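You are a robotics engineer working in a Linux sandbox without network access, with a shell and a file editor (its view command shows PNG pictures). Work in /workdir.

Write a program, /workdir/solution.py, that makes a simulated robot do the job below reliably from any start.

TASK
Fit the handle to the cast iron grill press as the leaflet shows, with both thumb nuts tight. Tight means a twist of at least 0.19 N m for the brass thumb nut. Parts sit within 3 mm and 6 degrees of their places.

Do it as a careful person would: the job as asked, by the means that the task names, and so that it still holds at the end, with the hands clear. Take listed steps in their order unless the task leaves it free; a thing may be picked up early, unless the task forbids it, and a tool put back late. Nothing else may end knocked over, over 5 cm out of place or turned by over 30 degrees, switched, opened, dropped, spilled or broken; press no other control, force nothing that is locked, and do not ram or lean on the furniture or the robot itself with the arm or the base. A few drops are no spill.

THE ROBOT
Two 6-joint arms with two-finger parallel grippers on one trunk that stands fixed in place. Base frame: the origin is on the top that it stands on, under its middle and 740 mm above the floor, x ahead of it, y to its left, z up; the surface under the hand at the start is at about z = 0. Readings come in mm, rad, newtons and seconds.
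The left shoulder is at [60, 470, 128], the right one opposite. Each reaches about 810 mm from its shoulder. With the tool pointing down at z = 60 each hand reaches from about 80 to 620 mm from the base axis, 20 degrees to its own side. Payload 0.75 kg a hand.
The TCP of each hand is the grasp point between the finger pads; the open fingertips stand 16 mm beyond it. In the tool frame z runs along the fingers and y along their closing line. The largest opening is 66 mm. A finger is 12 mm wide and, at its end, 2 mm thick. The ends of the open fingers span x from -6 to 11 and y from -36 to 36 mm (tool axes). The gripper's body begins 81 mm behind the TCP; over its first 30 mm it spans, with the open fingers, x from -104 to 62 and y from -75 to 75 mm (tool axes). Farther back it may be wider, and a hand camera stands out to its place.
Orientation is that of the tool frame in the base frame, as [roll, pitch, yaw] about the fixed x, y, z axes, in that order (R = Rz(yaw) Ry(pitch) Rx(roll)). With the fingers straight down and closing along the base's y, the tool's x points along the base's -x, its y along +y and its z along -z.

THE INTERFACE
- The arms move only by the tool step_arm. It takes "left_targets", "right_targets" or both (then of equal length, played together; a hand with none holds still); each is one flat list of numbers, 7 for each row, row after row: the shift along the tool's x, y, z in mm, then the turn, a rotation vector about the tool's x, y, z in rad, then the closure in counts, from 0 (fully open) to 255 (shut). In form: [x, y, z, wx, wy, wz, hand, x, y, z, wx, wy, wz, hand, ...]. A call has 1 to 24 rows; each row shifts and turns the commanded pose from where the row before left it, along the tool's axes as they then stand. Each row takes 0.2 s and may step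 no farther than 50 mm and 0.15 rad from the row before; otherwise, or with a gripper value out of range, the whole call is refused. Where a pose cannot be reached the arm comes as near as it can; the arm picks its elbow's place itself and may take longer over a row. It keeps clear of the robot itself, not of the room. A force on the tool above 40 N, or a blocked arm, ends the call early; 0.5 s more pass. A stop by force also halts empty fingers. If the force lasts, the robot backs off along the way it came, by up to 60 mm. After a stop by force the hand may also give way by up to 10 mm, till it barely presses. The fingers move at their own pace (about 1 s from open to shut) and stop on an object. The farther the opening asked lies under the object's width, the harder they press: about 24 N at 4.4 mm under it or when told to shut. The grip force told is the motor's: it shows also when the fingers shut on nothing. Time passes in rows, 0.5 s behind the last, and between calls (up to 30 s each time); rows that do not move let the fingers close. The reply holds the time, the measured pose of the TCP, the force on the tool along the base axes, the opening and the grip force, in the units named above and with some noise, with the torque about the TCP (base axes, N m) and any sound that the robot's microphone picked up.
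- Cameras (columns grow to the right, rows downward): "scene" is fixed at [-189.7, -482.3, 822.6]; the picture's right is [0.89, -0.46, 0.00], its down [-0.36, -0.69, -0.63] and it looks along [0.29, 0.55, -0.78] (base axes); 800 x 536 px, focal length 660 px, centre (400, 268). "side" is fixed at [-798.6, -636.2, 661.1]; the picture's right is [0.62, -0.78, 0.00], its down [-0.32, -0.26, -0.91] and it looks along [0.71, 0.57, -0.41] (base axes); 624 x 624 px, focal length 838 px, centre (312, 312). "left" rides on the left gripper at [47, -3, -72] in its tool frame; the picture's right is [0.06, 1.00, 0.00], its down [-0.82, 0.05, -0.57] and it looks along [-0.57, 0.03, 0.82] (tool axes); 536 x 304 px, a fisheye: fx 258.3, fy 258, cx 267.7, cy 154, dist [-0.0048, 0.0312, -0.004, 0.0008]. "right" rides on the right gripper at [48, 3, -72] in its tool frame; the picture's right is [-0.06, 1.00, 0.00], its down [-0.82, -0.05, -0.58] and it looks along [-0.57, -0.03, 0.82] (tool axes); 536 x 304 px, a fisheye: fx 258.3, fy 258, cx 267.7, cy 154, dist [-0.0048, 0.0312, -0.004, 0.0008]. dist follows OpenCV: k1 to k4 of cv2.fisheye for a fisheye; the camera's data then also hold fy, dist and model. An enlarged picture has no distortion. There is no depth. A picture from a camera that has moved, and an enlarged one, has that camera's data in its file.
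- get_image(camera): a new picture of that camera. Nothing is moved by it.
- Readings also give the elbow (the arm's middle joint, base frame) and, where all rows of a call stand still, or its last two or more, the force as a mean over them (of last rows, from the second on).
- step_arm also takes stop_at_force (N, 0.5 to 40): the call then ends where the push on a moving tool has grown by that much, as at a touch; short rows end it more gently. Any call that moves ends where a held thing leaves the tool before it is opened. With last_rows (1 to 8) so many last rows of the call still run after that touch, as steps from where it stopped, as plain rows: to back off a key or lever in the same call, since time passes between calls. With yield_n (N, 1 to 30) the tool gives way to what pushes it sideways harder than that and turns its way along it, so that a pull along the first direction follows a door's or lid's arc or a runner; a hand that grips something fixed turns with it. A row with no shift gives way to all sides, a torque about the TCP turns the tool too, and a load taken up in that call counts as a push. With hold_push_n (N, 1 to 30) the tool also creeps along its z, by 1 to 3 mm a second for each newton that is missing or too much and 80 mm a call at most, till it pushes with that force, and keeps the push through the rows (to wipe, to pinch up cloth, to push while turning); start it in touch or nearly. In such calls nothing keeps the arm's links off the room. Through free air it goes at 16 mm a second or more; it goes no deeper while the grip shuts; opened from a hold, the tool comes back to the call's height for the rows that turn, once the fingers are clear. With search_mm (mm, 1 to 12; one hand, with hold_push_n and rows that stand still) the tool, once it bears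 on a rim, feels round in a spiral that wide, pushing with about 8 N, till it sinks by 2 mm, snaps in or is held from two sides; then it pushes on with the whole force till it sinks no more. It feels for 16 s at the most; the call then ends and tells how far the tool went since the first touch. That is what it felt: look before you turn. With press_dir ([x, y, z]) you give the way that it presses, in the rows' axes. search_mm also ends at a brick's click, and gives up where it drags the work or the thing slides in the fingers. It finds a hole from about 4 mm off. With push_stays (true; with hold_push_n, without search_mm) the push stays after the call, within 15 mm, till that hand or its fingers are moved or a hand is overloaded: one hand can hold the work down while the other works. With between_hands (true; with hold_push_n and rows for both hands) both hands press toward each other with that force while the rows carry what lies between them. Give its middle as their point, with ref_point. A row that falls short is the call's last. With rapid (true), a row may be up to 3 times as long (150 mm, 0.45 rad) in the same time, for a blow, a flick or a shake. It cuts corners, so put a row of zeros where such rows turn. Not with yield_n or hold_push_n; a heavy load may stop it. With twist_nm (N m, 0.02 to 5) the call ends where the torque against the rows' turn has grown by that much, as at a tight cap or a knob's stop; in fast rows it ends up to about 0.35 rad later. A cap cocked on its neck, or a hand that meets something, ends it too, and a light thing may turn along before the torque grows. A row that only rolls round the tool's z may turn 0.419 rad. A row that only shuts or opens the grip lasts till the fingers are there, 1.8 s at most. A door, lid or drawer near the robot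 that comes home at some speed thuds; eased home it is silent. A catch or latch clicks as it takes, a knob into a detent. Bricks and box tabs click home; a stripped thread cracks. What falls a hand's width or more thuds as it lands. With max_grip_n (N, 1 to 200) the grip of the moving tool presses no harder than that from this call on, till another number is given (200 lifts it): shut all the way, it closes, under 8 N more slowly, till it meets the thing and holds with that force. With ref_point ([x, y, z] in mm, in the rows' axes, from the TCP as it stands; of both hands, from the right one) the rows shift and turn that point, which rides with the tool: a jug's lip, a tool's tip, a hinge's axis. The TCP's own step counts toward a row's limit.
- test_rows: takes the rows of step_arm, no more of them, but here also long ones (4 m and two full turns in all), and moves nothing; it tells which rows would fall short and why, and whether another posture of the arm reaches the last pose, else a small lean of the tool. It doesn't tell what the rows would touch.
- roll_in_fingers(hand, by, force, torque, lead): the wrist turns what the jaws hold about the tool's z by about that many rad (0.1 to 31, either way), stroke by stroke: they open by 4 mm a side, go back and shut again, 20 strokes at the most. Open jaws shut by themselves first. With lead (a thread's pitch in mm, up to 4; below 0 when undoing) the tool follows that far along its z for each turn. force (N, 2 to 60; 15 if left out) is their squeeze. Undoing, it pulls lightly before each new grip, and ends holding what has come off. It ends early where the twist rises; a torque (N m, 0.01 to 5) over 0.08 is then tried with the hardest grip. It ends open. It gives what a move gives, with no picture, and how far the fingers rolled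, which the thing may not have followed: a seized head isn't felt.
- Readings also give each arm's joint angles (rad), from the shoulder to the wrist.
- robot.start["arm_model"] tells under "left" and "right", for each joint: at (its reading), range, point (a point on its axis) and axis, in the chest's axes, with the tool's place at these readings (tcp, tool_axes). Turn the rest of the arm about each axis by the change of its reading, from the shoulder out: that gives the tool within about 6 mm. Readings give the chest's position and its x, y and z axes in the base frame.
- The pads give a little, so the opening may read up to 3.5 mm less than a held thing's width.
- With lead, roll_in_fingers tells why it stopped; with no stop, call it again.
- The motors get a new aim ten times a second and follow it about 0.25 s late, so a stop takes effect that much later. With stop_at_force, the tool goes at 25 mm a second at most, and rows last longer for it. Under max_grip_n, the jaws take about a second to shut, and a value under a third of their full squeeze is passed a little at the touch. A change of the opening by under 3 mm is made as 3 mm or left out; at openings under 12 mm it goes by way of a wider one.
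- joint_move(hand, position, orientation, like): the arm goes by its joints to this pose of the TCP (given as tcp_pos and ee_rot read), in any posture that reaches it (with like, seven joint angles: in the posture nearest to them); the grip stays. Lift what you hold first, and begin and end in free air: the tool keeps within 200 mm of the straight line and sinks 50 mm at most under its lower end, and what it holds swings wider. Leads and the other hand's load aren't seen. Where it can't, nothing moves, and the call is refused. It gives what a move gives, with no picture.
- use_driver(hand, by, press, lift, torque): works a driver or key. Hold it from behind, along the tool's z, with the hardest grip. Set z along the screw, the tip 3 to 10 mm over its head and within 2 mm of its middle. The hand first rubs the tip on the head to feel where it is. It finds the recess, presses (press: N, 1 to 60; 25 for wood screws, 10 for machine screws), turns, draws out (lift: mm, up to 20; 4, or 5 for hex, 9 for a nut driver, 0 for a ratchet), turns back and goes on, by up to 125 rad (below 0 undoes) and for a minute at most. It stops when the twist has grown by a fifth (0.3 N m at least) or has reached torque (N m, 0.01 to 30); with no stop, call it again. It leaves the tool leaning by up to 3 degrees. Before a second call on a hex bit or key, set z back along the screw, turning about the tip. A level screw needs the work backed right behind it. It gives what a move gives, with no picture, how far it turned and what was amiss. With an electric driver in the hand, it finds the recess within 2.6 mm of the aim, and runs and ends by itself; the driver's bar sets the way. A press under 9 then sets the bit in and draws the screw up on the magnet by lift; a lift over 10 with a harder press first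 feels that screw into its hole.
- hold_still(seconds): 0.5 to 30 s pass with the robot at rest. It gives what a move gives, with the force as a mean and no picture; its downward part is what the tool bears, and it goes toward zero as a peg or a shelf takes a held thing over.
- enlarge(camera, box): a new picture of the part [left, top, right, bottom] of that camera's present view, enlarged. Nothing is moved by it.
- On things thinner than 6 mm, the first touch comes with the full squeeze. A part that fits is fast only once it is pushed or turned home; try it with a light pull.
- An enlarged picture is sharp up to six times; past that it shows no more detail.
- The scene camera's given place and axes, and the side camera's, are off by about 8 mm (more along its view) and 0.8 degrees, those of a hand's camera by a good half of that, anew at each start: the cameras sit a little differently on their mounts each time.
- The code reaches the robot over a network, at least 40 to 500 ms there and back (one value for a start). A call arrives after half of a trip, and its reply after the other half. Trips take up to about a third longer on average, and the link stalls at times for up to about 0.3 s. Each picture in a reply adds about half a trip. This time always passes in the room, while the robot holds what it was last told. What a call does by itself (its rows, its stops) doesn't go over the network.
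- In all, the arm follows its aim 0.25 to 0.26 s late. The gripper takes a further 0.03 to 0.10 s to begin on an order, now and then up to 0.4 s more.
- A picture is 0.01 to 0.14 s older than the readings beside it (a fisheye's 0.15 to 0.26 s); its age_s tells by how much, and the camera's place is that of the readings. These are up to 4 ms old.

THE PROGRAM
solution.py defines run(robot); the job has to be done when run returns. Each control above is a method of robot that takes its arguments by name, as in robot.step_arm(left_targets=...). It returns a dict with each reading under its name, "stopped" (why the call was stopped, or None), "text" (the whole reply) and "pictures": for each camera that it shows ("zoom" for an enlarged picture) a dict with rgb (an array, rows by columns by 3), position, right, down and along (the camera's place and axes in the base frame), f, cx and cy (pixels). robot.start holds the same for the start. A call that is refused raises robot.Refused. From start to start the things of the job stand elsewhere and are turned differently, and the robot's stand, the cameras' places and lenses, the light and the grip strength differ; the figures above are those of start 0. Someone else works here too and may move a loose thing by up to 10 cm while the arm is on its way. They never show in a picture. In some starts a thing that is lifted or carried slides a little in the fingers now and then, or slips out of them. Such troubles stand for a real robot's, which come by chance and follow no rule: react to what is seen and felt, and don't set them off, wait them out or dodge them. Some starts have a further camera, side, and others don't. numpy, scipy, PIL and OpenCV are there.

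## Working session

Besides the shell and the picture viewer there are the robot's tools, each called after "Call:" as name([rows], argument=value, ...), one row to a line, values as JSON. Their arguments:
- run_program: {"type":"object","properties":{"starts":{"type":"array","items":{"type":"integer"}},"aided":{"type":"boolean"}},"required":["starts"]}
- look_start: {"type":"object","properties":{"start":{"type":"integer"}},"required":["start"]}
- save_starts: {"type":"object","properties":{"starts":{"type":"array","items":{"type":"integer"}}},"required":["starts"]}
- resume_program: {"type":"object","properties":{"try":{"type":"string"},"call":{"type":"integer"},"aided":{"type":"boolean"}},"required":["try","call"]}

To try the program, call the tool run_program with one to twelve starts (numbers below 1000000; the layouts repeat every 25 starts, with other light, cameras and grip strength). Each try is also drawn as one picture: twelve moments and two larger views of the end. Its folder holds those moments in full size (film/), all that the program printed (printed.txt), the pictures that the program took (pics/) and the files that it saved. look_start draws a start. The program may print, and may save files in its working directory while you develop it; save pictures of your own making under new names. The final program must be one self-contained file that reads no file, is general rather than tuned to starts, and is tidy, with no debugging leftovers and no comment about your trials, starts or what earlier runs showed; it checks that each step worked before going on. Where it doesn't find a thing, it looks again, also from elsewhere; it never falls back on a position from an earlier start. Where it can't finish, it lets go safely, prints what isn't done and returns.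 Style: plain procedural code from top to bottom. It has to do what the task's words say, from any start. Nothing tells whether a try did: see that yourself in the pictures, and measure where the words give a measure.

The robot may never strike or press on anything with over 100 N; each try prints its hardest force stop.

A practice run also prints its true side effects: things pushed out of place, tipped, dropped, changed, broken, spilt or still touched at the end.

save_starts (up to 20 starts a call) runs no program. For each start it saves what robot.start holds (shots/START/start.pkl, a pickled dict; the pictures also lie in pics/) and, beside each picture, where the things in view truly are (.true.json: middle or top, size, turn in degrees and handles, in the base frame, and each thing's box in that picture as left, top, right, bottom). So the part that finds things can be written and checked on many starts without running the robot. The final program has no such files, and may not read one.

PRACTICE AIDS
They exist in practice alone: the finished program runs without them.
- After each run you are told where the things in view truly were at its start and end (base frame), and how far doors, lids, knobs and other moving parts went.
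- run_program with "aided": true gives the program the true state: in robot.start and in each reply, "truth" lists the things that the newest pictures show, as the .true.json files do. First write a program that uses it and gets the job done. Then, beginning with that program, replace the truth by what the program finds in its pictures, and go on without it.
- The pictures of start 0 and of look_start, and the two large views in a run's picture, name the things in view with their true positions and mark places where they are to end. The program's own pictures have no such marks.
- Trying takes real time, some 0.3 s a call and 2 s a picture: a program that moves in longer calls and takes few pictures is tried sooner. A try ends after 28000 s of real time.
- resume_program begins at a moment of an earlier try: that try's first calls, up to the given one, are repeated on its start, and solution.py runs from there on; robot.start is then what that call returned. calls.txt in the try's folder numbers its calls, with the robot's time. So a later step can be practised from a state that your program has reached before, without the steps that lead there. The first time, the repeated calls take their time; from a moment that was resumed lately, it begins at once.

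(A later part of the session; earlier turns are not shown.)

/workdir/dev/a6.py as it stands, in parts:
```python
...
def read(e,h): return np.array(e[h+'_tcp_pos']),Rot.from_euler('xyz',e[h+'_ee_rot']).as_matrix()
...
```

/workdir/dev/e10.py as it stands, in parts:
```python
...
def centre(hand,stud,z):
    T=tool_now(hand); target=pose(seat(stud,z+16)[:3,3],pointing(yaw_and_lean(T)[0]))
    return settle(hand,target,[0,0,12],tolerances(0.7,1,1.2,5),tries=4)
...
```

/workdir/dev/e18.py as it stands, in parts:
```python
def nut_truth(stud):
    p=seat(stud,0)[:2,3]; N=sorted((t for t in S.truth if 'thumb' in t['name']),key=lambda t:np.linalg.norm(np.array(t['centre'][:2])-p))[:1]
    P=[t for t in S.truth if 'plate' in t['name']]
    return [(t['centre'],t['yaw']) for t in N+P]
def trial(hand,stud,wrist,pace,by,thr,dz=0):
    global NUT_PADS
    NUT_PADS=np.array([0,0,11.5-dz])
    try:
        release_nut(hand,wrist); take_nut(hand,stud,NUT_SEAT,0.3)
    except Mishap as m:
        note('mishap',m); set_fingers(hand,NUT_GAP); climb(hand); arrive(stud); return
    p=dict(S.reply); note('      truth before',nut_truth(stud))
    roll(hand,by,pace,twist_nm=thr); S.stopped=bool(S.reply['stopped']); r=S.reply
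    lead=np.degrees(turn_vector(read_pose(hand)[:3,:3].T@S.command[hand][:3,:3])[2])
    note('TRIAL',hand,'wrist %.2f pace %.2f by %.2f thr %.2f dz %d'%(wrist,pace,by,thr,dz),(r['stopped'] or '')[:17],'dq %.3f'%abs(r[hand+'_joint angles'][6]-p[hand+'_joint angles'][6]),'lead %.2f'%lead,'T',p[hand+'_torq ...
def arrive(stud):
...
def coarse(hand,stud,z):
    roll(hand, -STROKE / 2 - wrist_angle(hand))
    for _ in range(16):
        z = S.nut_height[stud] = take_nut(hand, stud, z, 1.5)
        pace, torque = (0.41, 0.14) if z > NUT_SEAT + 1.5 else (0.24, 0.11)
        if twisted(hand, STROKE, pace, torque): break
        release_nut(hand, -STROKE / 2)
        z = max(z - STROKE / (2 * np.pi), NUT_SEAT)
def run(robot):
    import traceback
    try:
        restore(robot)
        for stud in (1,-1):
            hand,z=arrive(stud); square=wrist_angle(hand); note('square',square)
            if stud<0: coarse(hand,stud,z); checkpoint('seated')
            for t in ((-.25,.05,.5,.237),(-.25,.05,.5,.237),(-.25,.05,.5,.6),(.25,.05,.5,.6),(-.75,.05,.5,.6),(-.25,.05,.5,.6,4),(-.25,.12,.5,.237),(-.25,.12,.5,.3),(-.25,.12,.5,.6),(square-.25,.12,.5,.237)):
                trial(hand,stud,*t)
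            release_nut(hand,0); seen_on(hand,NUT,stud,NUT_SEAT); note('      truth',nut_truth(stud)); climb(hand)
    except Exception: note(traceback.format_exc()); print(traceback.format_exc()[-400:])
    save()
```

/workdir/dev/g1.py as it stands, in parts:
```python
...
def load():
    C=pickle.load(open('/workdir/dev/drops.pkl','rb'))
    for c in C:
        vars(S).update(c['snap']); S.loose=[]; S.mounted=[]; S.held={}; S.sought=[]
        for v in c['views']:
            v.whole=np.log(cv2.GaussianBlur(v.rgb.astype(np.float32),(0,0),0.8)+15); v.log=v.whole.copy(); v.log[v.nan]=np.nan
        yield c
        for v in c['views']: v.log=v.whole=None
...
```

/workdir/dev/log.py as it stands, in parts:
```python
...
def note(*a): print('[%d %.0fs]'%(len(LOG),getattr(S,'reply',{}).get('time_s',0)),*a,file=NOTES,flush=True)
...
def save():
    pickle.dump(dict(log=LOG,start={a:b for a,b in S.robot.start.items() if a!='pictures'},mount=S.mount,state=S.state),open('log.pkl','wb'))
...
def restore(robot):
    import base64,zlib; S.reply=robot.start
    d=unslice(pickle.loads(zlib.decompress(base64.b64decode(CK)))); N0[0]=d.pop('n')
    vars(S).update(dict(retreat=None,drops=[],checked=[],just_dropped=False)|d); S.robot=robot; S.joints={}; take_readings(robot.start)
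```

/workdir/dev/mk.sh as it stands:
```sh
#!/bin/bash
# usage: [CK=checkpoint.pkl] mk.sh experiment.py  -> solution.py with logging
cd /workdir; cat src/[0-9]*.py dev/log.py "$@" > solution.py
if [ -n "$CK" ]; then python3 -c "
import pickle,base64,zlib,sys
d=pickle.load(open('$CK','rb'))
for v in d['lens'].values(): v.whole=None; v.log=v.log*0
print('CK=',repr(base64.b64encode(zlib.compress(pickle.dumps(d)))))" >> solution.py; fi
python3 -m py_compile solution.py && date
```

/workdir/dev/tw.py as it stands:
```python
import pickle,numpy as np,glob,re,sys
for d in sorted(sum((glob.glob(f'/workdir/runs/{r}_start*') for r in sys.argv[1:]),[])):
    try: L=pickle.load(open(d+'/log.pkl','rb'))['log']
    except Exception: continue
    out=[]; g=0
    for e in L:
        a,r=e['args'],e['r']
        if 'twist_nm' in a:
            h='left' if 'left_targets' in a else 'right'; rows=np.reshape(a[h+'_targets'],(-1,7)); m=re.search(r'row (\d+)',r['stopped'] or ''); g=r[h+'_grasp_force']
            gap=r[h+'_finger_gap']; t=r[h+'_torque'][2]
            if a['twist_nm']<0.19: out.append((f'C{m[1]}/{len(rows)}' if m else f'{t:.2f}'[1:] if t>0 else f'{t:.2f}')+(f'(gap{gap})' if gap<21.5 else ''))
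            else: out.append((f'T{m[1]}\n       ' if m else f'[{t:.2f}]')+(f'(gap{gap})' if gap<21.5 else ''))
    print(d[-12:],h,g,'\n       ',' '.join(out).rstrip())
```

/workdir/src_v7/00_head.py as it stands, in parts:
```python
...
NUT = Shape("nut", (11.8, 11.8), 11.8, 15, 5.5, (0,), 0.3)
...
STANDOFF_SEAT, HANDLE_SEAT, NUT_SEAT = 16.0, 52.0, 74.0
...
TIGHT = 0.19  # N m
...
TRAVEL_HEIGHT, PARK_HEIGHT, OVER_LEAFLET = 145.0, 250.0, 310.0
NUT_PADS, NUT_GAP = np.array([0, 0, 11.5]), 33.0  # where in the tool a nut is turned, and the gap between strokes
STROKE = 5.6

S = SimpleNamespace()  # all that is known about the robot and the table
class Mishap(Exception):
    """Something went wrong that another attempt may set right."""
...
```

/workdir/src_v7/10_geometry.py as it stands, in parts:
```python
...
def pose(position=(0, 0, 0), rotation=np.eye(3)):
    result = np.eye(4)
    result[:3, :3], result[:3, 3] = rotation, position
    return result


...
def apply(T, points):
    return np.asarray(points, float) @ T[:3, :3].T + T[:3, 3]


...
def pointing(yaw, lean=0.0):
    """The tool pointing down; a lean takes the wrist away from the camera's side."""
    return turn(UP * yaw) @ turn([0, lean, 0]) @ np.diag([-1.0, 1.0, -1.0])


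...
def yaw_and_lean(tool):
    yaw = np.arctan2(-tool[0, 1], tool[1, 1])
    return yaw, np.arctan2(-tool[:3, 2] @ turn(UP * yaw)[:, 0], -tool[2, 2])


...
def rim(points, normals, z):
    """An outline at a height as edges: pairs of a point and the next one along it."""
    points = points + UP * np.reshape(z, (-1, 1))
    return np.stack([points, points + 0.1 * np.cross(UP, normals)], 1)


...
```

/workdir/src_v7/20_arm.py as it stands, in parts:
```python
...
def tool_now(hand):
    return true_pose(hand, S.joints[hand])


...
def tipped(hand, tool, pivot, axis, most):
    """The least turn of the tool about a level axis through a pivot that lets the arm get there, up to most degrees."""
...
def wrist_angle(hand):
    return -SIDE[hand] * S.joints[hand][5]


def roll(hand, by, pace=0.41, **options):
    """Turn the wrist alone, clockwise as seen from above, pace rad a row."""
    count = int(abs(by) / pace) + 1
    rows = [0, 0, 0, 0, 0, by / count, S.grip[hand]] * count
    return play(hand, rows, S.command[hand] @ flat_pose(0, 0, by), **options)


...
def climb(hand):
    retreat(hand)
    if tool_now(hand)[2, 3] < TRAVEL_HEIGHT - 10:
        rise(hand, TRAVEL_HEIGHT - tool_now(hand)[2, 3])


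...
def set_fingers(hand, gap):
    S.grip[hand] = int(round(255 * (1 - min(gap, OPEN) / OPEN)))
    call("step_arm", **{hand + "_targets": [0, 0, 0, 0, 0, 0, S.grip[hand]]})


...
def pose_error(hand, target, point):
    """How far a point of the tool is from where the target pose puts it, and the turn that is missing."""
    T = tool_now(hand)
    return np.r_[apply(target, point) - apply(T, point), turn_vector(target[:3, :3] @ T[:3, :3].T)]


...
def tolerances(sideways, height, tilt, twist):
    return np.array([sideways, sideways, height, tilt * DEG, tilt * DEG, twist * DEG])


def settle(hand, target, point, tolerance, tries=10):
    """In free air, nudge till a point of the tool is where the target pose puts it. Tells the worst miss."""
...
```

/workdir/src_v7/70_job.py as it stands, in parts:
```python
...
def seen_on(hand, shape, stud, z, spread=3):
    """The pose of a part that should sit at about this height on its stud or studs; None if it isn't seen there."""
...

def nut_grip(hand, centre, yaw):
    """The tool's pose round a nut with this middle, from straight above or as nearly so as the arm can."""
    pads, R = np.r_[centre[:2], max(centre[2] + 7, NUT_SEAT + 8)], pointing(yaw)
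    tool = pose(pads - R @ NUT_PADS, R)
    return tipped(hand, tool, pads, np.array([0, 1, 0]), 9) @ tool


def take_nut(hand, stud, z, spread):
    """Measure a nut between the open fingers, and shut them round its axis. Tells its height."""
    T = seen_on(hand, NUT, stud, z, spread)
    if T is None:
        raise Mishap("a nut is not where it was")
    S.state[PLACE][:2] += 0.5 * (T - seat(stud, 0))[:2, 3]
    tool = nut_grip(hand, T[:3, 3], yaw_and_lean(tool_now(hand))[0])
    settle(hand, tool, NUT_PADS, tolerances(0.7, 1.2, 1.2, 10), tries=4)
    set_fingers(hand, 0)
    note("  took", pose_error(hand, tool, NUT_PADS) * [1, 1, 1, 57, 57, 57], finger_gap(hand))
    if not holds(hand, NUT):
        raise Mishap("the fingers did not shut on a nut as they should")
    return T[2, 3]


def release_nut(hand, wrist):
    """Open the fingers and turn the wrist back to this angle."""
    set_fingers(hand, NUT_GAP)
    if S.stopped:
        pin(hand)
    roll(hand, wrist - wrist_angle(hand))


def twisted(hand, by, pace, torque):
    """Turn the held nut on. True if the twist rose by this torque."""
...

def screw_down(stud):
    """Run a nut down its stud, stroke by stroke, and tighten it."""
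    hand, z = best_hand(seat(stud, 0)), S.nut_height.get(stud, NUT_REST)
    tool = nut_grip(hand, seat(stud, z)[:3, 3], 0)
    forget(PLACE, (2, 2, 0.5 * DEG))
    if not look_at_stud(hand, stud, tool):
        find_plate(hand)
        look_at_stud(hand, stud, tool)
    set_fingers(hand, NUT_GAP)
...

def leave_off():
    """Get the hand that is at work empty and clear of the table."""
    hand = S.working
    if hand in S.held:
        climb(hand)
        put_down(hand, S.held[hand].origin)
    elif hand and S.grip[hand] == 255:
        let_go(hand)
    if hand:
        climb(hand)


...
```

```bash
cd /workdir; d=$(ls -d runs/03*_start815 | tail -1); echo $d; grep -E "TRIAL|truth|mishap|square|CHECK|Trace|Error" $d/notes.txt | cut -c1-220
```

```text
runs/034_start815
[8 694s] square 1.2507149213336288
[14 700s]       truth before [([165.0, -126.0, 81.0], -24.0), ([170.0, -78.0, 44.0], -96.0)]
[15 704s] TRIAL right wrist -0.25 pace 0.05 by 0.50 thr 0.24 dz 0  dq 0.484 lead 1.15 T -0.1 0.21 dp [-1.8 -1.2 -0.1] gap 22.1 22.1
[21 712s]       truth before [([165.0, -125.0, 81.0], -25.0), ([170.0, -77.0, 44.0], -96.0)]
[22 716s] TRIAL right wrist -0.25 pace 0.05 by 0.50 thr 0.24 dz 0  dq 0.483 lead 0.99 T 0.0 0.15 dp [-1.2 -2.1 -0.1] gap 22.2 22.2
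[26 720s]       truth before [([165.0, -125.0, 81.0], -26.0), ([170.0, -77.0, 44.0], -96.0)]
[27 723s] TRIAL right wrist -0.25 pace 0.05 by 0.50 thr 0.60 dz 0  dq 0.485 lead 1.13 T -0.1 0.18 dp [-2.3 -2.7 -0.1] gap 22.2 21.1
[32 729s]       truth before [([166.0, -124.0, 81.0], -26.0), ([171.0, -76.0, 44.0], -96.0)]
[33 733s] TRIAL right wrist 0.25 pace 0.05 by 0.50 thr 0.60 dz 0  dq 0.489 lead 1.01 T 0.01 0.26 dp [-1.6 -1.1 -0.2] gap 22.8 22.8
[40 741s]       truth before [([165.0, -124.0, 81.0], -27.0), ([171.0, -76.0, 44.0], -96.0)]
[41 745s] TRIAL right wrist -0.75 pace 0.05 by 0.50 thr 0.60 dz 0  dq 0.481 lead 1.08 T 0.01 0.3 dp [-0.5 -3.8 -0.5] gap 22.1 21.4
[46 750s] mishap the fingers did not shut on a nut as they should
[62 774s]       truth before [([166.0, -123.0, 81.0], -28.0), ([171.0, -75.0, 44.0], -96.0)]
[63 776s] TRIAL right wrist -0.25 pace 0.12 by 0.50 thr 0.24 dz 0  dq 0.482 lead 1.19 T -0.1 0.2 dp [-1.7 -2.7  0.1] gap 22.3 22.2
[68 782s]       truth before [([166.0, -122.0, 81.0], -28.0), ([171.0, -75.0, 44.0], -96.0)]
[69 785s] TRIAL right wrist -0.25 pace 0.12 by 0.50 thr 0.30 dz 0  dq 0.489 lead 0.72 T 0.03 0.22 dp [-2.  -2.  -0.3] gap 22.2 22.1
[75 792s]       truth before [([166.0, -122.0, 81.0], -28.0), ([171.0, -75.0, 44.0], -96.0)]
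[76 794s] TRIAL right wrist -0.25 pace 0.12 by 0.50 thr 0.60 dz 0  dq 0.490 lead 0.58 T -0.01 0.15 dp [-2.3 -2.3 -0.1] gap 22.2 21.8
[81 800s]       truth before [([166.0, -122.0, 81.0], -29.0), ([171.0, -75.0, 44.0], -96.0)]
[82 803s] TRIAL right wrist 1.00 pace 0.12 by 0.50 thr 0.24 dz 0  dq 0.497 lead 0.52 T -0.02 0.1 dp [-4.   1.3  0. ] gap 22.5 21.8
[85 806s]       truth [([166.0, -122.0, 81.0], -29.0), ([171.0, -75.0, 44.0], -96.0)]
[96 826s] square -1.3283853063842055
[143 921s] CHECKPOINT seated call 531
[149 928s]       truth before [([178.0, -28.0, 81.0], -77.0), ([172.0, -75.0, 44.0], -97.0)]
[150 933s] TRIAL left wrist -0.25 pace 0.05 by 0.50 thr 0.24 dz 0  dq 0.487 lead 1.22 T 0.06 0.31 dp [0.1 0.5 0. ] gap 22.9 22.3
[158 942s]       truth before [([178.0, -28.0, 81.0], -82.0), ([172.0, -75.0, 44.0], -97.0)]
[159 947s] TRIAL left wrist -0.25 pace 0.05 by 0.50 thr 0.24 dz 0 stopped in row 11 dq 0.459 lead 0.00 T 0.01 -0.06 dp [-0.4  1.1 -0.1] gap 22.9 22.2
[165 953s]       truth before [([178.0, -28.0, 81.0], -84.0), ([172.0, -75.0, 44.0], -97.0)]
[166 956s] TRIAL left wrist -0.25 pace 0.05 by 0.50 thr 0.60 dz 0  dq 0.480 lead 1.31 T 0.03 0.34 dp [ 0.5 -0.1 -0.1] gap 22.9 22.2
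[173 964s]       truth before [([178.0, -28.0, 81.0], -85.0), ([172.0, -75.0, 44.0], -97.0)]
[174 967s] TRIAL left wrist 0.25 pace 0.05 by 0.50 thr 0.60 dz 0  dq 0.486 lead 1.12 T 0.05 0.28 dp [0.3 0.  0.1] gap 22.8 22.1
[179 972s]       truth before [([178.0, -28.0, 81.0], -85.0), ([172.0, -75.0, 44.0], -97.0)]
[180 976s] TRIAL left wrist -0.75 pace 0.05 by 0.50 thr 0.60 dz 0  dq 0.483 lead 1.24 T -0.03 0.32 dp [ 0.2  1.3 -0.1] gap 22.6 22.6
[186 983s]       truth before [([178.0, -28.0, 81.0], -86.0), ([172.0, -76.0, 44.0], -97.0)]
[187 987s] TRIAL left wrist -0.25 pace 0.05 by 0.50 thr 0.60 dz 4  dq 0.481 lead 1.40 T 0.02 0.32 dp [ 0.4 -0.2 -0.2] gap 22.9 22.6
[193 994s]       truth before [([178.0, -28.0, 81.0], -86.0), ([172.0, -76.0, 44.0], -97.0)]
[194 996s] TRIAL left wrist -0.25 pace 0.12 by 0.50 thr 0.24 dz 0  dq 0.481 lead 1.55 T 0.05 0.34 dp [0.5 0.  0. ] gap 22.9 22.2
[200 1002s]       truth before [([178.0, -28.0, 81.0], -87.0), ([172.0, -76.0, 44.0], -97.0)]
[201 1005s] TRIAL left wrist -0.25 pace 0.12 by 0.50 thr 0.30 dz 0  dq 0.484 lead 1.31 T 0.03 0.35 dp [-0.1  0.7  0. ] gap 22.9 22.3
[209 1014s]       truth before [([178.0, -28.0, 81.0], -87.0), ([172.0, -76.0, 44.0], -97.0)]
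[210 1016s] TRIAL left wrist -0.25 pace 0.12 by 0.50 thr 0.60 dz 0  dq 0.482 lead 1.50 T -0.07 0.26 dp [0.9 1.2 0. ] gap 22.8 22.5
[216 1023s]       truth before [([178.0, -29.0, 81.0], -87.0), ([172.0, -76.0, 44.0], -97.0)]
[217 1025s] TRIAL left wrist -1.58 pace 0.12 by 0.50 thr 0.24 dz 0  dq 0.488 lead 0.94 T 0.03 0.2 dp [-3.1  0.4  0.2] gap 22.6 21.0
[220 1028s]       truth [([181.0, -30.0, 81.0], -88.0), ([174.0, -78.0, 44.0], -98.0)]
```

```bash
cd /workdir; python3 - <<'E'
import pickle,numpy as np
from scipy.spatial.transform import Rotation as R
np.set_printoptions(precision=1,suppress=True)
L=pickle.load(open('runs/034_start815/log.pkl','rb'))['log']
for i,e in enumerate(L):
    a=e['args']
    if 'twist_nm' in a:
        h='left' if 'left_targets' in a else 'right'
        P=[np.array(L[j]['r'][h+'_tcp_pos']) for j in (i-2,i-1,i,i+1)]; M=R.from_euler('xyz',L[i-1]['r'][h+'_ee_rot']).inv()
        print(e['n'],h,'tool-frame: shut',M.apply(P[1]-P[0]),'stroke',M.apply(P[2]-P[1]),'open',M.apply(P[3]-P[2]),'f shut',M.apply(L[i-1]['r'][h+'_force']),'f end',M.apply(e['r'][h+'_force']),L[i-1]['r'][h+'_finger_gap'],e['r'][h+'_torque'][2])
E
python3 - <<'E'
s=open('/workdir/dev/e18.py').read()
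s=s.replace("def trial(hand,stud,wrist,pace,by,thr,dz=0):","def trial(hand,stud,wrist,pace,by,thr,dz=0,dx=0,dy=0):").replace("NUT_PADS=np.array([0,0,11.5-dz])","NUT_PADS=np.array([dx,dy,11.5-dz])").replace("dz %d'%(wrist,pace,by,thr,dz)","dz %.1f dx %.1f dy %.1f'%(wrist,pace,by,thr,dz,dx,dy)")
s=s[:s.index("def run(robot)")]+'''def run(robot):
    import traceback
    try:
        restore(robot); stud=1
        hand,z=arrive(stud); square=wrist_angle(hand); note('square',square)
        for t in ((-.2,.05,.4,.6,0,2),(-.2,.05,.4,.6,0,2),(-.2,.05,.4,.6,0,4),(-.2,.05,.4,.6,0,4),(-.2,.05,.4,.6,0,3,1.2),(-.2,.05,.4,.6,0,3,-1.2),(square-.2,.05,.4,.6,0,3),(-.2,.05,.2,.6,0,0),(-.2,.05,.2,.6,0,3),
                  (-.2,.05,.4,.237,0,3),(-.2,.05,.4,.218,0,3),(-.2,.05,.4,.2,0,3),(-.2,.1,.4,.237,0,3),(-.2,.05,.4,.6,1.5,3)):
            trial(hand,stud,*t)
        release_nut(hand,0); seen_on(hand,NUT,stud,NUT_SEAT); note('      truth',nut_truth(stud))
    except Exception: note(traceback.format_exc()); print(traceback.format_exc()[-400:])
    save()
'''
open('/workdir/dev/e19.py','w').write(s)
E
CK=runs/032_start815/ck_t1.pkl dev/mk.sh dev/e19.py
```

```text
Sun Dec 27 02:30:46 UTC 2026Traceback (most recent call last):
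  File "<stdin>", line 9, in <module>
KeyError: 'right_tcp_pos'
```

Call:
resume_program(try="032_start815", call=388, aided=true)

```text
start 815: the program ran to its end; ended at 840 s after 118 calls; force stops 0; side effects: none; picture: runs/035_start815/film.png
truly, at the start (base frame, mm): grill press plate middle [140.0, -68.0, 44.0], turned -80.0 degrees; wooden press handle middle [165.0, 163.0, 15.0], turned 100.0 degrees; steel standoff middle [77.0, 187.0, 22.0], turned 42.0 degrees; steel standoff middle [40.0, 126.0, 18.0], turned -104.0 degrees; brass thumb nut middle [117.0, -210.0, 12.0], turned 22.0 degrees; brass thumb nut middle [166.0, -283.0, 12.0], turned -57.0 degrees; grill press leaflet middle [376.0, 12.0, 133.0], turned -89.0 degrees; press handle tray middle [137.0, 181.0, 7.0], turned -90.0 degrees; press nut tray middle [129.0, -269.0, 7.0], turned -87.0 degrees
truly, at the end (base frame, mm): grill press plate middle [171.0, -75.0, 44.0], turned -97.0 degrees; wooden press handle middle [171.0, -74.0, 63.0], turned -98.0 degrees; steel standoff middle [164.0, -123.0, 34.0], turned 121.0 degrees; steel standoff middle [177.0, -27.0, 34.0], turned -54.0 degrees; brass thumb nut middle [164.0, -122.0, 81.0], turned -33.0 degrees; brass thumb nut middle [177.0, -27.0, 87.0], turned -65.0 degrees; press nut tray middle [130.0, -269.0, 7.0], turned -87.0 degrees; grill press leaflet middle [376.0, 12.0, 133.0], turned -89.0 degrees; press handle tray middle [137.0, 181.0, 7.0], turned -90.0 degrees
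```

```bash
cd /workdir; d=$(ls -d runs/03*_start815 | tail -1); echo $d; grep -E "TRIAL|truth|mishap|square|CHECK|Trace|Error" $d/notes.txt | cut -c1-220; python3 - $d <<'E'
import pickle,numpy as np,sys
from scipy.spatial.transform import Rotation as R
np.set_printoptions(precision=1,suppress=True)
L=pickle.load(open(sys.argv[1]+'/log.pkl','rb'))['log']
for i,e in enumerate(L):
    a=e['args']
    if 'twist_nm' in a:
        h='left' if 'left_targets' in a else 'right'
        P=[np.array(L[j]['r'][h+'_tcp_pos']) for j in (i-2,i-1,i,i+1)]; M=R.from_euler('xyz',L[i-1]['r'][h+'_ee_rot']).inv()
        print(e['n'],h,'tool-frame: shut',M.apply(P[1]-P[0]),'stroke',M.apply(P[2]-P[1]),'open',M.apply(P[3]-P[2]),'f shut',M.apply(L[i-1]['r'][h+'_force']),'f end',M.apply(e['r'][h+'_force']),L[i-1]['r'][h+'_finger_gap'],e['r'][h+'_torque'][2])
E
```

```text
runs/035_start815
[9 696s] square 1.2598162803484738
[16 704s]       truth before [([164.0, -126.0, 81.0], -24.0), ([169.0, -78.0, 44.0], -96.0)]
[17 708s] TRIAL right wrist -0.20 pace 0.05 by 0.40 thr 0.60 dz 0.0 dx 2.0 dy 0.0  dq 0.396 lead 0.42 T -0.02 0.11 dp [-1.4 -1.3  0.2] gap 22.1 22.6
[26 717s]       truth before [([164.0, -124.0, 81.0], -26.0), ([170.0, -76.0, 44.0], -97.0)]
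[27 721s] TRIAL right wrist -0.20 pace 0.05 by 0.40 thr 0.60 dz 0.0 dx 2.0 dy 0.0  dq 0.384 lead 0.90 T -0.06 0.31 dp [-1.1 -2.3 -0.1] gap 22.3 22.9
[33 728s]       truth before [([164.0, -124.0, 81.0], -27.0), ([170.0, -76.0, 44.0], -97.0)]
[34 731s] TRIAL right wrist -0.20 pace 0.05 by 0.40 thr 0.60 dz 0.0 dx 4.0 dy 0.0  dq 0.391 lead 0.72 T 0.05 0.21 dp [1.4 0.3 0.1] gap 22.2 22.9
[41 739s]       truth before [([164.0, -124.0, 81.0], -28.0), ([170.0, -76.0, 44.0], -97.0)]
[42 742s] TRIAL right wrist -0.20 pace 0.05 by 0.40 thr 0.60 dz 0.0 dx 4.0 dy 0.0  dq 0.387 lead 0.70 T -0.01 0.23 dp [1.4 0.5 0.2] gap 22.2 22.9
[49 750s]       truth before [([165.0, -124.0, 81.0], -28.0), ([170.0, -76.0, 44.0], -97.0)]
[50 754s] TRIAL right wrist -0.20 pace 0.05 by 0.40 thr 0.60 dz 0.0 dx 3.0 dy 1.2  dq 0.387 lead 0.82 T -0.04 0.21 dp [1.1 0.1 0.2] gap 22.3 22.9
[57 761s]       truth before [([164.0, -124.0, 81.0], -29.0), ([170.0, -76.0, 44.0], -97.0)]
[58 764s] TRIAL right wrist -0.20 pace 0.05 by 0.40 thr 0.60 dz 0.0 dx 3.0 dy -1.2  dq 0.384 lead 0.57 T -0.01 0.21 dp [ 1.   0.2 -0.1] gap 22.3 22.9
[63 770s]       truth before [([164.0, -124.0, 81.0], -29.0), ([170.0, -76.0, 44.0], -97.0)]
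[64 773s] TRIAL right wrist 1.06 pace 0.05 by 0.40 thr 0.60 dz 0.0 dx 3.0 dy 0.0  dq 0.384 lead 0.66 T -0.08 0.25 dp [ 0.9 -1.   0.1] gap 22.3 22.9
[69 779s]       truth before [([164.0, -124.0, 81.0], -30.0), ([170.0, -76.0, 44.0], -97.0)]
[70 781s] TRIAL right wrist -0.20 pace 0.05 by 0.20 thr 0.60 dz 0.0 dx 0.0 dy 0.0  dq 0.185 lead 1.00 T -0.05 0.35 dp [0.1 0.1 0. ] gap 22.2 22.3
[75 786s]       truth before [([164.0, -124.0, 81.0], -30.0), ([170.0, -76.0, 44.0], -97.0)]
[76 788s] TRIAL right wrist -0.20 pace 0.05 by 0.20 thr 0.60 dz 0.0 dx 3.0 dy 0.0  dq 0.183 lead 0.73 T -0.04 0.32 dp [0.5 0.2 0.1] gap 22.3 22.5
[80 792s]       truth before [([164.0, -124.0, 81.0], -31.0), ([170.0, -76.0, 44.0], -97.0)]
[81 794s] TRIAL right wrist -0.20 pace 0.05 by 0.40 thr 0.24 dz 0.0 dx 3.0 dy 0.0 stopped in row 5  dq 0.161 lead 0.00 T -0.04 -0.07 dp [0.3 0.1 0. ] gap 22.3 22.2
[88 802s]       truth before [([164.0, -124.0, 81.0], -31.0), ([170.0, -76.0, 44.0], -97.0)]
[89 804s] TRIAL right wrist -0.20 pace 0.05 by 0.40 thr 0.22 dz 0.0 dx 3.0 dy 0.0 stopped in row 5  dq 0.154 lead 0.00 T -0.02 -0.13 dp [ 0.4  0.4 -0.1] gap 22.5 22.2
[96 811s]       truth before [([164.0, -124.0, 81.0], -31.0), ([170.0, -76.0, 44.0], -97.0)]
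[97 814s] TRIAL right wrist -0.20 pace 0.05 by 0.40 thr 0.20 dz 0.0 dx 3.0 dy 0.0 stopped in row 5  dq 0.176 lead 0.00 T 0.0 -0.1 dp [ 0. -1.  0.] gap 22.5 22.2
[106 824s]       truth before [([164.0, -124.0, 81.0], -31.0), ([170.0, -76.0, 44.0], -97.0)]
[107 827s] TRIAL right wrist -0.20 pace 0.10 by 0.40 thr 0.24 dz 0.0 dx 3.0 dy 0.0  dq 0.388 lead 0.79 T 0.04 0.16 dp [-1.5 -2.1  0.1] gap 22.2 22.8
[114 834s]       truth before [([164.0, -122.0, 81.0], -32.0), ([171.0, -75.0, 44.0], -97.0)]
[115 837s] TRIAL right wrist -0.20 pace 0.05 by 0.40 thr 0.60 dz 1.5 dx 3.0 dy 0.0  dq 0.390 lead 0.81 T 0.06 0.21 dp [ 0.4 -0.6  0.2] gap 22.3 22.9
[118 840s]       truth [([164.0, -122.0, 81.0], -33.0), ([171.0, -75.0, 44.0], -97.0)]
17 right tool-frame: shut [-0.  -0.4  0. ] stroke [ 1.4  1.3 -0.2] open [-1.  -1.2 -0.2] f shut [-1.2 -0.7 -0.1] f end [ 1.8  1.4 -2.1] 22.1 0.11
27 right tool-frame: shut [-0.2 -0.3  0. ] stroke [2.3 1.  0.1] open [ 0.8 -0.   0.2] f shut [-3.4 -0.1 -1.1] f end [-0.7  1.  -5.3] 22.3 0.31
34 right tool-frame: shut [ 0.2 -0.5 -0.1] stroke [-0.4 -1.4 -0.1] open [-0.2  0.  -0. ] f shut [ 1.4 -0.   0. ] f end [-0.9 -1.  -0.6] 22.2 0.21
42 right tool-frame: shut [-0.1  0.5 -0.1] stroke [-0.6 -1.3 -0.2] open [0.1 1.2 0.3] f shut [-1.8 -0.7 -0.4] f end [ 1.4 -0.6 -0.4] 22.2 0.23
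50 right tool-frame: shut [-0.1  1.2  0.1] stroke [-0.2 -1.1 -0.2] open [-0.2  0.  -0. ] f shut [1.3 0.2 0.3] f end [-0.7 -0.2  0.8] 22.3 0.21
58 right tool-frame: shut [-0.  -0.6  0.1] stroke [-0.3 -1.   0.1] open [-0.2  1.2 -0.2] f shut [ 0.3  0.6 -0.1] f end [-2.8 -1.7 -0.1] 22.3 0.21
64 right tool-frame: shut [-0.1 -0.   0. ] stroke [-0.6 -1.2 -0. ] open [ 0.2  0.1 -0.1] f shut [-0.1  0.3 -1.6] f end [-2.3  1.1 -2. ] 22.3 0.25
70 right tool-frame: shut [-0.2  0.3  0.1] stroke [-0.1 -0.1 -0. ] open [-0.1 -0.3 -0.1] f shut [-2.3 -0.5 -1.3] f end [-3.6 -1.2  0. ] 22.2 0.35
76 right tool-frame: shut [-0.4 -0.1 -0. ] stroke [-0.3 -0.5 -0.1] open [0.1 1.5 0.1] f shut [-4.1 -0.7 -1.2] f end [-2.  -1.2 -1. ] 22.3 0.32Traceback (most recent call last):
  File "<stdin>", line 9, in <module>
KeyError: 'right_tcp_pos'
```

```bash
cd /workdir; cat dev/ed.py; python3 - <<'E'
import sys; sys.path.insert(0,'dev')
def rep(f,a,b):
    s=open(f).read(); assert s.count(a)==1,(a,s.count(a)); open(f,'w').write(s.replace(a,b))
rep('src/00_head.py','''NUT_PADS, NUT_GAP = np.array([0, 0, 11.5]), 33.0  # where in the tool a nut is turned, and the gap between strokes
STROKE = 5.6
''','''# Where in the tool a nut is run down (on the wrist's axis), and where it is tightened (in the middle of the pads).
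NUT_PADS, FIRM_PADS = np.array([0, 0, 11.5]), np.array([3, 0, 11.5])
NUT_GAP, STROKE, SHORT_STROKE = 33.0, 5.6, 0.38
''')
f='src/70_job.py'
rep(f,'''def nut_grip(hand, centre, yaw):''','''def nut_grip(hand, centre, yaw, pads=NUT_PADS):''')
rep(f,'''    pads, R = np.r_[centre[:2], max(centre[2] + 7, NUT_SEAT + 8)], pointing(yaw)
    tool = pose(pads - R @ NUT_PADS, R)
    return tipped(hand, tool, pads, np.array([0, 1, 0]), 9) @ tool''','''    point, R = np.r_[centre[:2], max(centre[2] + 7, NUT_SEAT + 8)], pointing(yaw)
    tool = pose(point - R @ pads, R)
    return tipped(hand, tool, point, np.array([0, 1, 0]), 9) @ tool''')
rep(f,'def take_nut(hand, stud, z, spread):','def take_nut(hand, stud, z, spread, pads):')
rep(f,'''yaw_and_lean(tool_now(hand))[0])
    settle(hand, tool, NUT_PADS, tolerances(0.7''','''yaw_and_lean(tool_now(hand))[0], pads)
    settle(hand, tool, pads, tolerances(0.7''')
rep(f,'pose_error(hand, tool, NUT_PADS) *','pose_error(hand, tool, pads) *')
s=open(f).read(); a=s.index('def screw_down'); print(s[a:s.index('def leave_off')])
E
python3 dev/tw.py 026 029 | grep start | awk '$3<23.5'
```

```text
import re,sys
def sub(f,a,b,n=1):
    s=open('/workdir/src/'+f).read(); assert s.count(a)>=1,(f,a); assert n==0 or s.count(a)==n,(f,a,s.count(a)); open('/workdir/src/'+f,'w').write(s.replace(a,b))
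def fn(f,name,new):
    """replace a whole top-level function"""
    s=open('/workdir/src/'+f).read(); m=re.search(r'^def %s\(.*?(?=^def |^# ---|^[A-Z_]+ = |\Z)'%name,s,re.S|re.M); assert m,(f,name)
    open('/workdir/src/'+f,'w').write(s[:m.start()]+(new.strip('\n')+'\n\n\n' if new.strip() else '')+s[m.end():])
def screw_down(stud):
    """Run a nut down its stud, stroke by stroke, and tighten it."""
    hand, z = best_hand(seat(stud, 0)), S.nut_height.get(stud, NUT_REST)
    tool = nut_grip(hand, seat(stud, z)[:3, 3], 0)
    forget(PLACE, (2, 2, 0.5 * DEG))
    if not look_at_stud(hand, stud, tool):
        find_plate(hand)
        look_at_stud(hand, stud, tool)
    set_fingers(hand, NUT_GAP)
    T = seen_on(hand, NUT, stud, z)
    if T is None:
        raise Mishap("a nut is not on its stud")
    tool = nut_grip(hand, T[:3, 3], 0)
    note("screw", hand, stud, np.degrees(yaw_and_lean(tool)))
    move(hand, shifted(tool, UP * 25), pace=10)
    settle(hand, shifted(tool, UP * 25), NUT_PADS, tolerances(1.2, 3, 1.5, 5), tries=4)
    move(hand, tool, pace=6)
    square = wrist_angle(hand)
    roll(hand, -STROKE / 2 - square)
    for _ in range(16):
        z = S.nut_height[stud] = take_nut(hand, stud, z, 1.5)
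        pace, torque = (0.41, 0.14) if z > NUT_SEAT + 1.5 else (0.24, 0.11)
        if twisted(hand, STROKE, pace, torque):
            break
        release_nut(hand, -STROKE / 2)
        z = max(z - STROKE / (2 * np.pi), NUT_SEAT)
    if z > NUT_SEAT + 2:
        raise Mishap("a nut does not run down its stud")
    for torque in TIGHT * np.array([1.25, 1.25, 1.15, 1.15, 1.05, 1.05]):
        release_nut(hand, square - 0.25)
        take_nut(hand, stud, NUT_SEAT, 0.3)
        if twisted(hand, 0.5, 0.05, float(torque)):
            note("TIGHT", torque)
            set_fingers(hand, NUT_GAP)
            return climb(hand)
    raise Mishap("a nut did not take the twist asked for")


# ---------------------------------------------------------------- the job


029_start701 right 21.2 
029_start704 right 21.6 
029_start712 right 22.5 
```

```bash
cd /workdir; python3 - <<'E'
def rep(f,a,b):
    s=open(f).read(); assert s.count(a)==1,(a,s.count(a)); open(f,'w').write(s.replace(a,b))
f='src/70_job.py'
rep(f,'''    square = wrist_angle(hand)
    roll(hand, -STROKE / 2 - square)
''','''    roll(hand, -STROKE / 2 - wrist_angle(hand))
''')
rep(f,'take_nut(hand, stud, z, 1.5)','take_nut(hand, stud, z, 1.5, NUT_PADS)')
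rep(f,'''    for torque in TIGHT * np.array([1.25, 1.25, 1.15, 1.15, 1.05, 1.05]):
        release_nut(hand, square - 0.25)
        take_nut(hand, stud, NUT_SEAT, 0.3)
        if twisted(hand, 0.5, 0.05, float(torque)):
            note("TIGHT", torque)
            set_fingers(hand, NUT_GAP)
            return climb(hand)
    raise Mishap("a nut did not take the twist asked for")
''','''    tighten(hand, stud)
    set_fingers(hand, NUT_GAP)
    climb(hand)
''')
rep(f,'''def screw_down(stud):''','''def tighten(hand, stud):
    """Turn a seated nut on in short, slow strokes till the twist rises beyond what is asked.

    The fingers shut across the arm's plane, where the arm gives way and both press alike.
    Each stroke begins at another angle, as the pads hold best when they start on facets of the rim.
    """
    for margin, wrist in product((1.25, 1.15, 1.05), (-0.45, -0.27, -0.1)):
        release_nut(hand, wrist)
        take_nut(hand, stud, NUT_SEAT, 0.3, FIRM_PADS)
        if twisted(hand, SHORT_STROKE, 0.05, margin * TIGHT):
            note("TIGHT", margin * TIGHT)
            return
    raise Mishap("a nut did not take the twist asked for")


def screw_down(stud):''')
E
dev/mk.sh dev/e13.py; cat dev/mocks.sh; timeout 500 dev/mocks.sh "4" 1 0 2>&1 | tail -8
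```

```text
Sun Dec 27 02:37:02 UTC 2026
#!/bin/bash
# usage: mocks.sh "0 1 2" seed slips
cd /workdir; echo $1 | tr ' ' '\n' | xargs -P2 -I{} bash -c "echo {} \$(timeout 270 python3 dev/mock.py {} $2 $3 2>&1 | tail -4 | cut -c1-110 | tr '\n' '|')"
4 The handle is fitted and both nuts are tight.|mock ran to its end after 352 moves|
```

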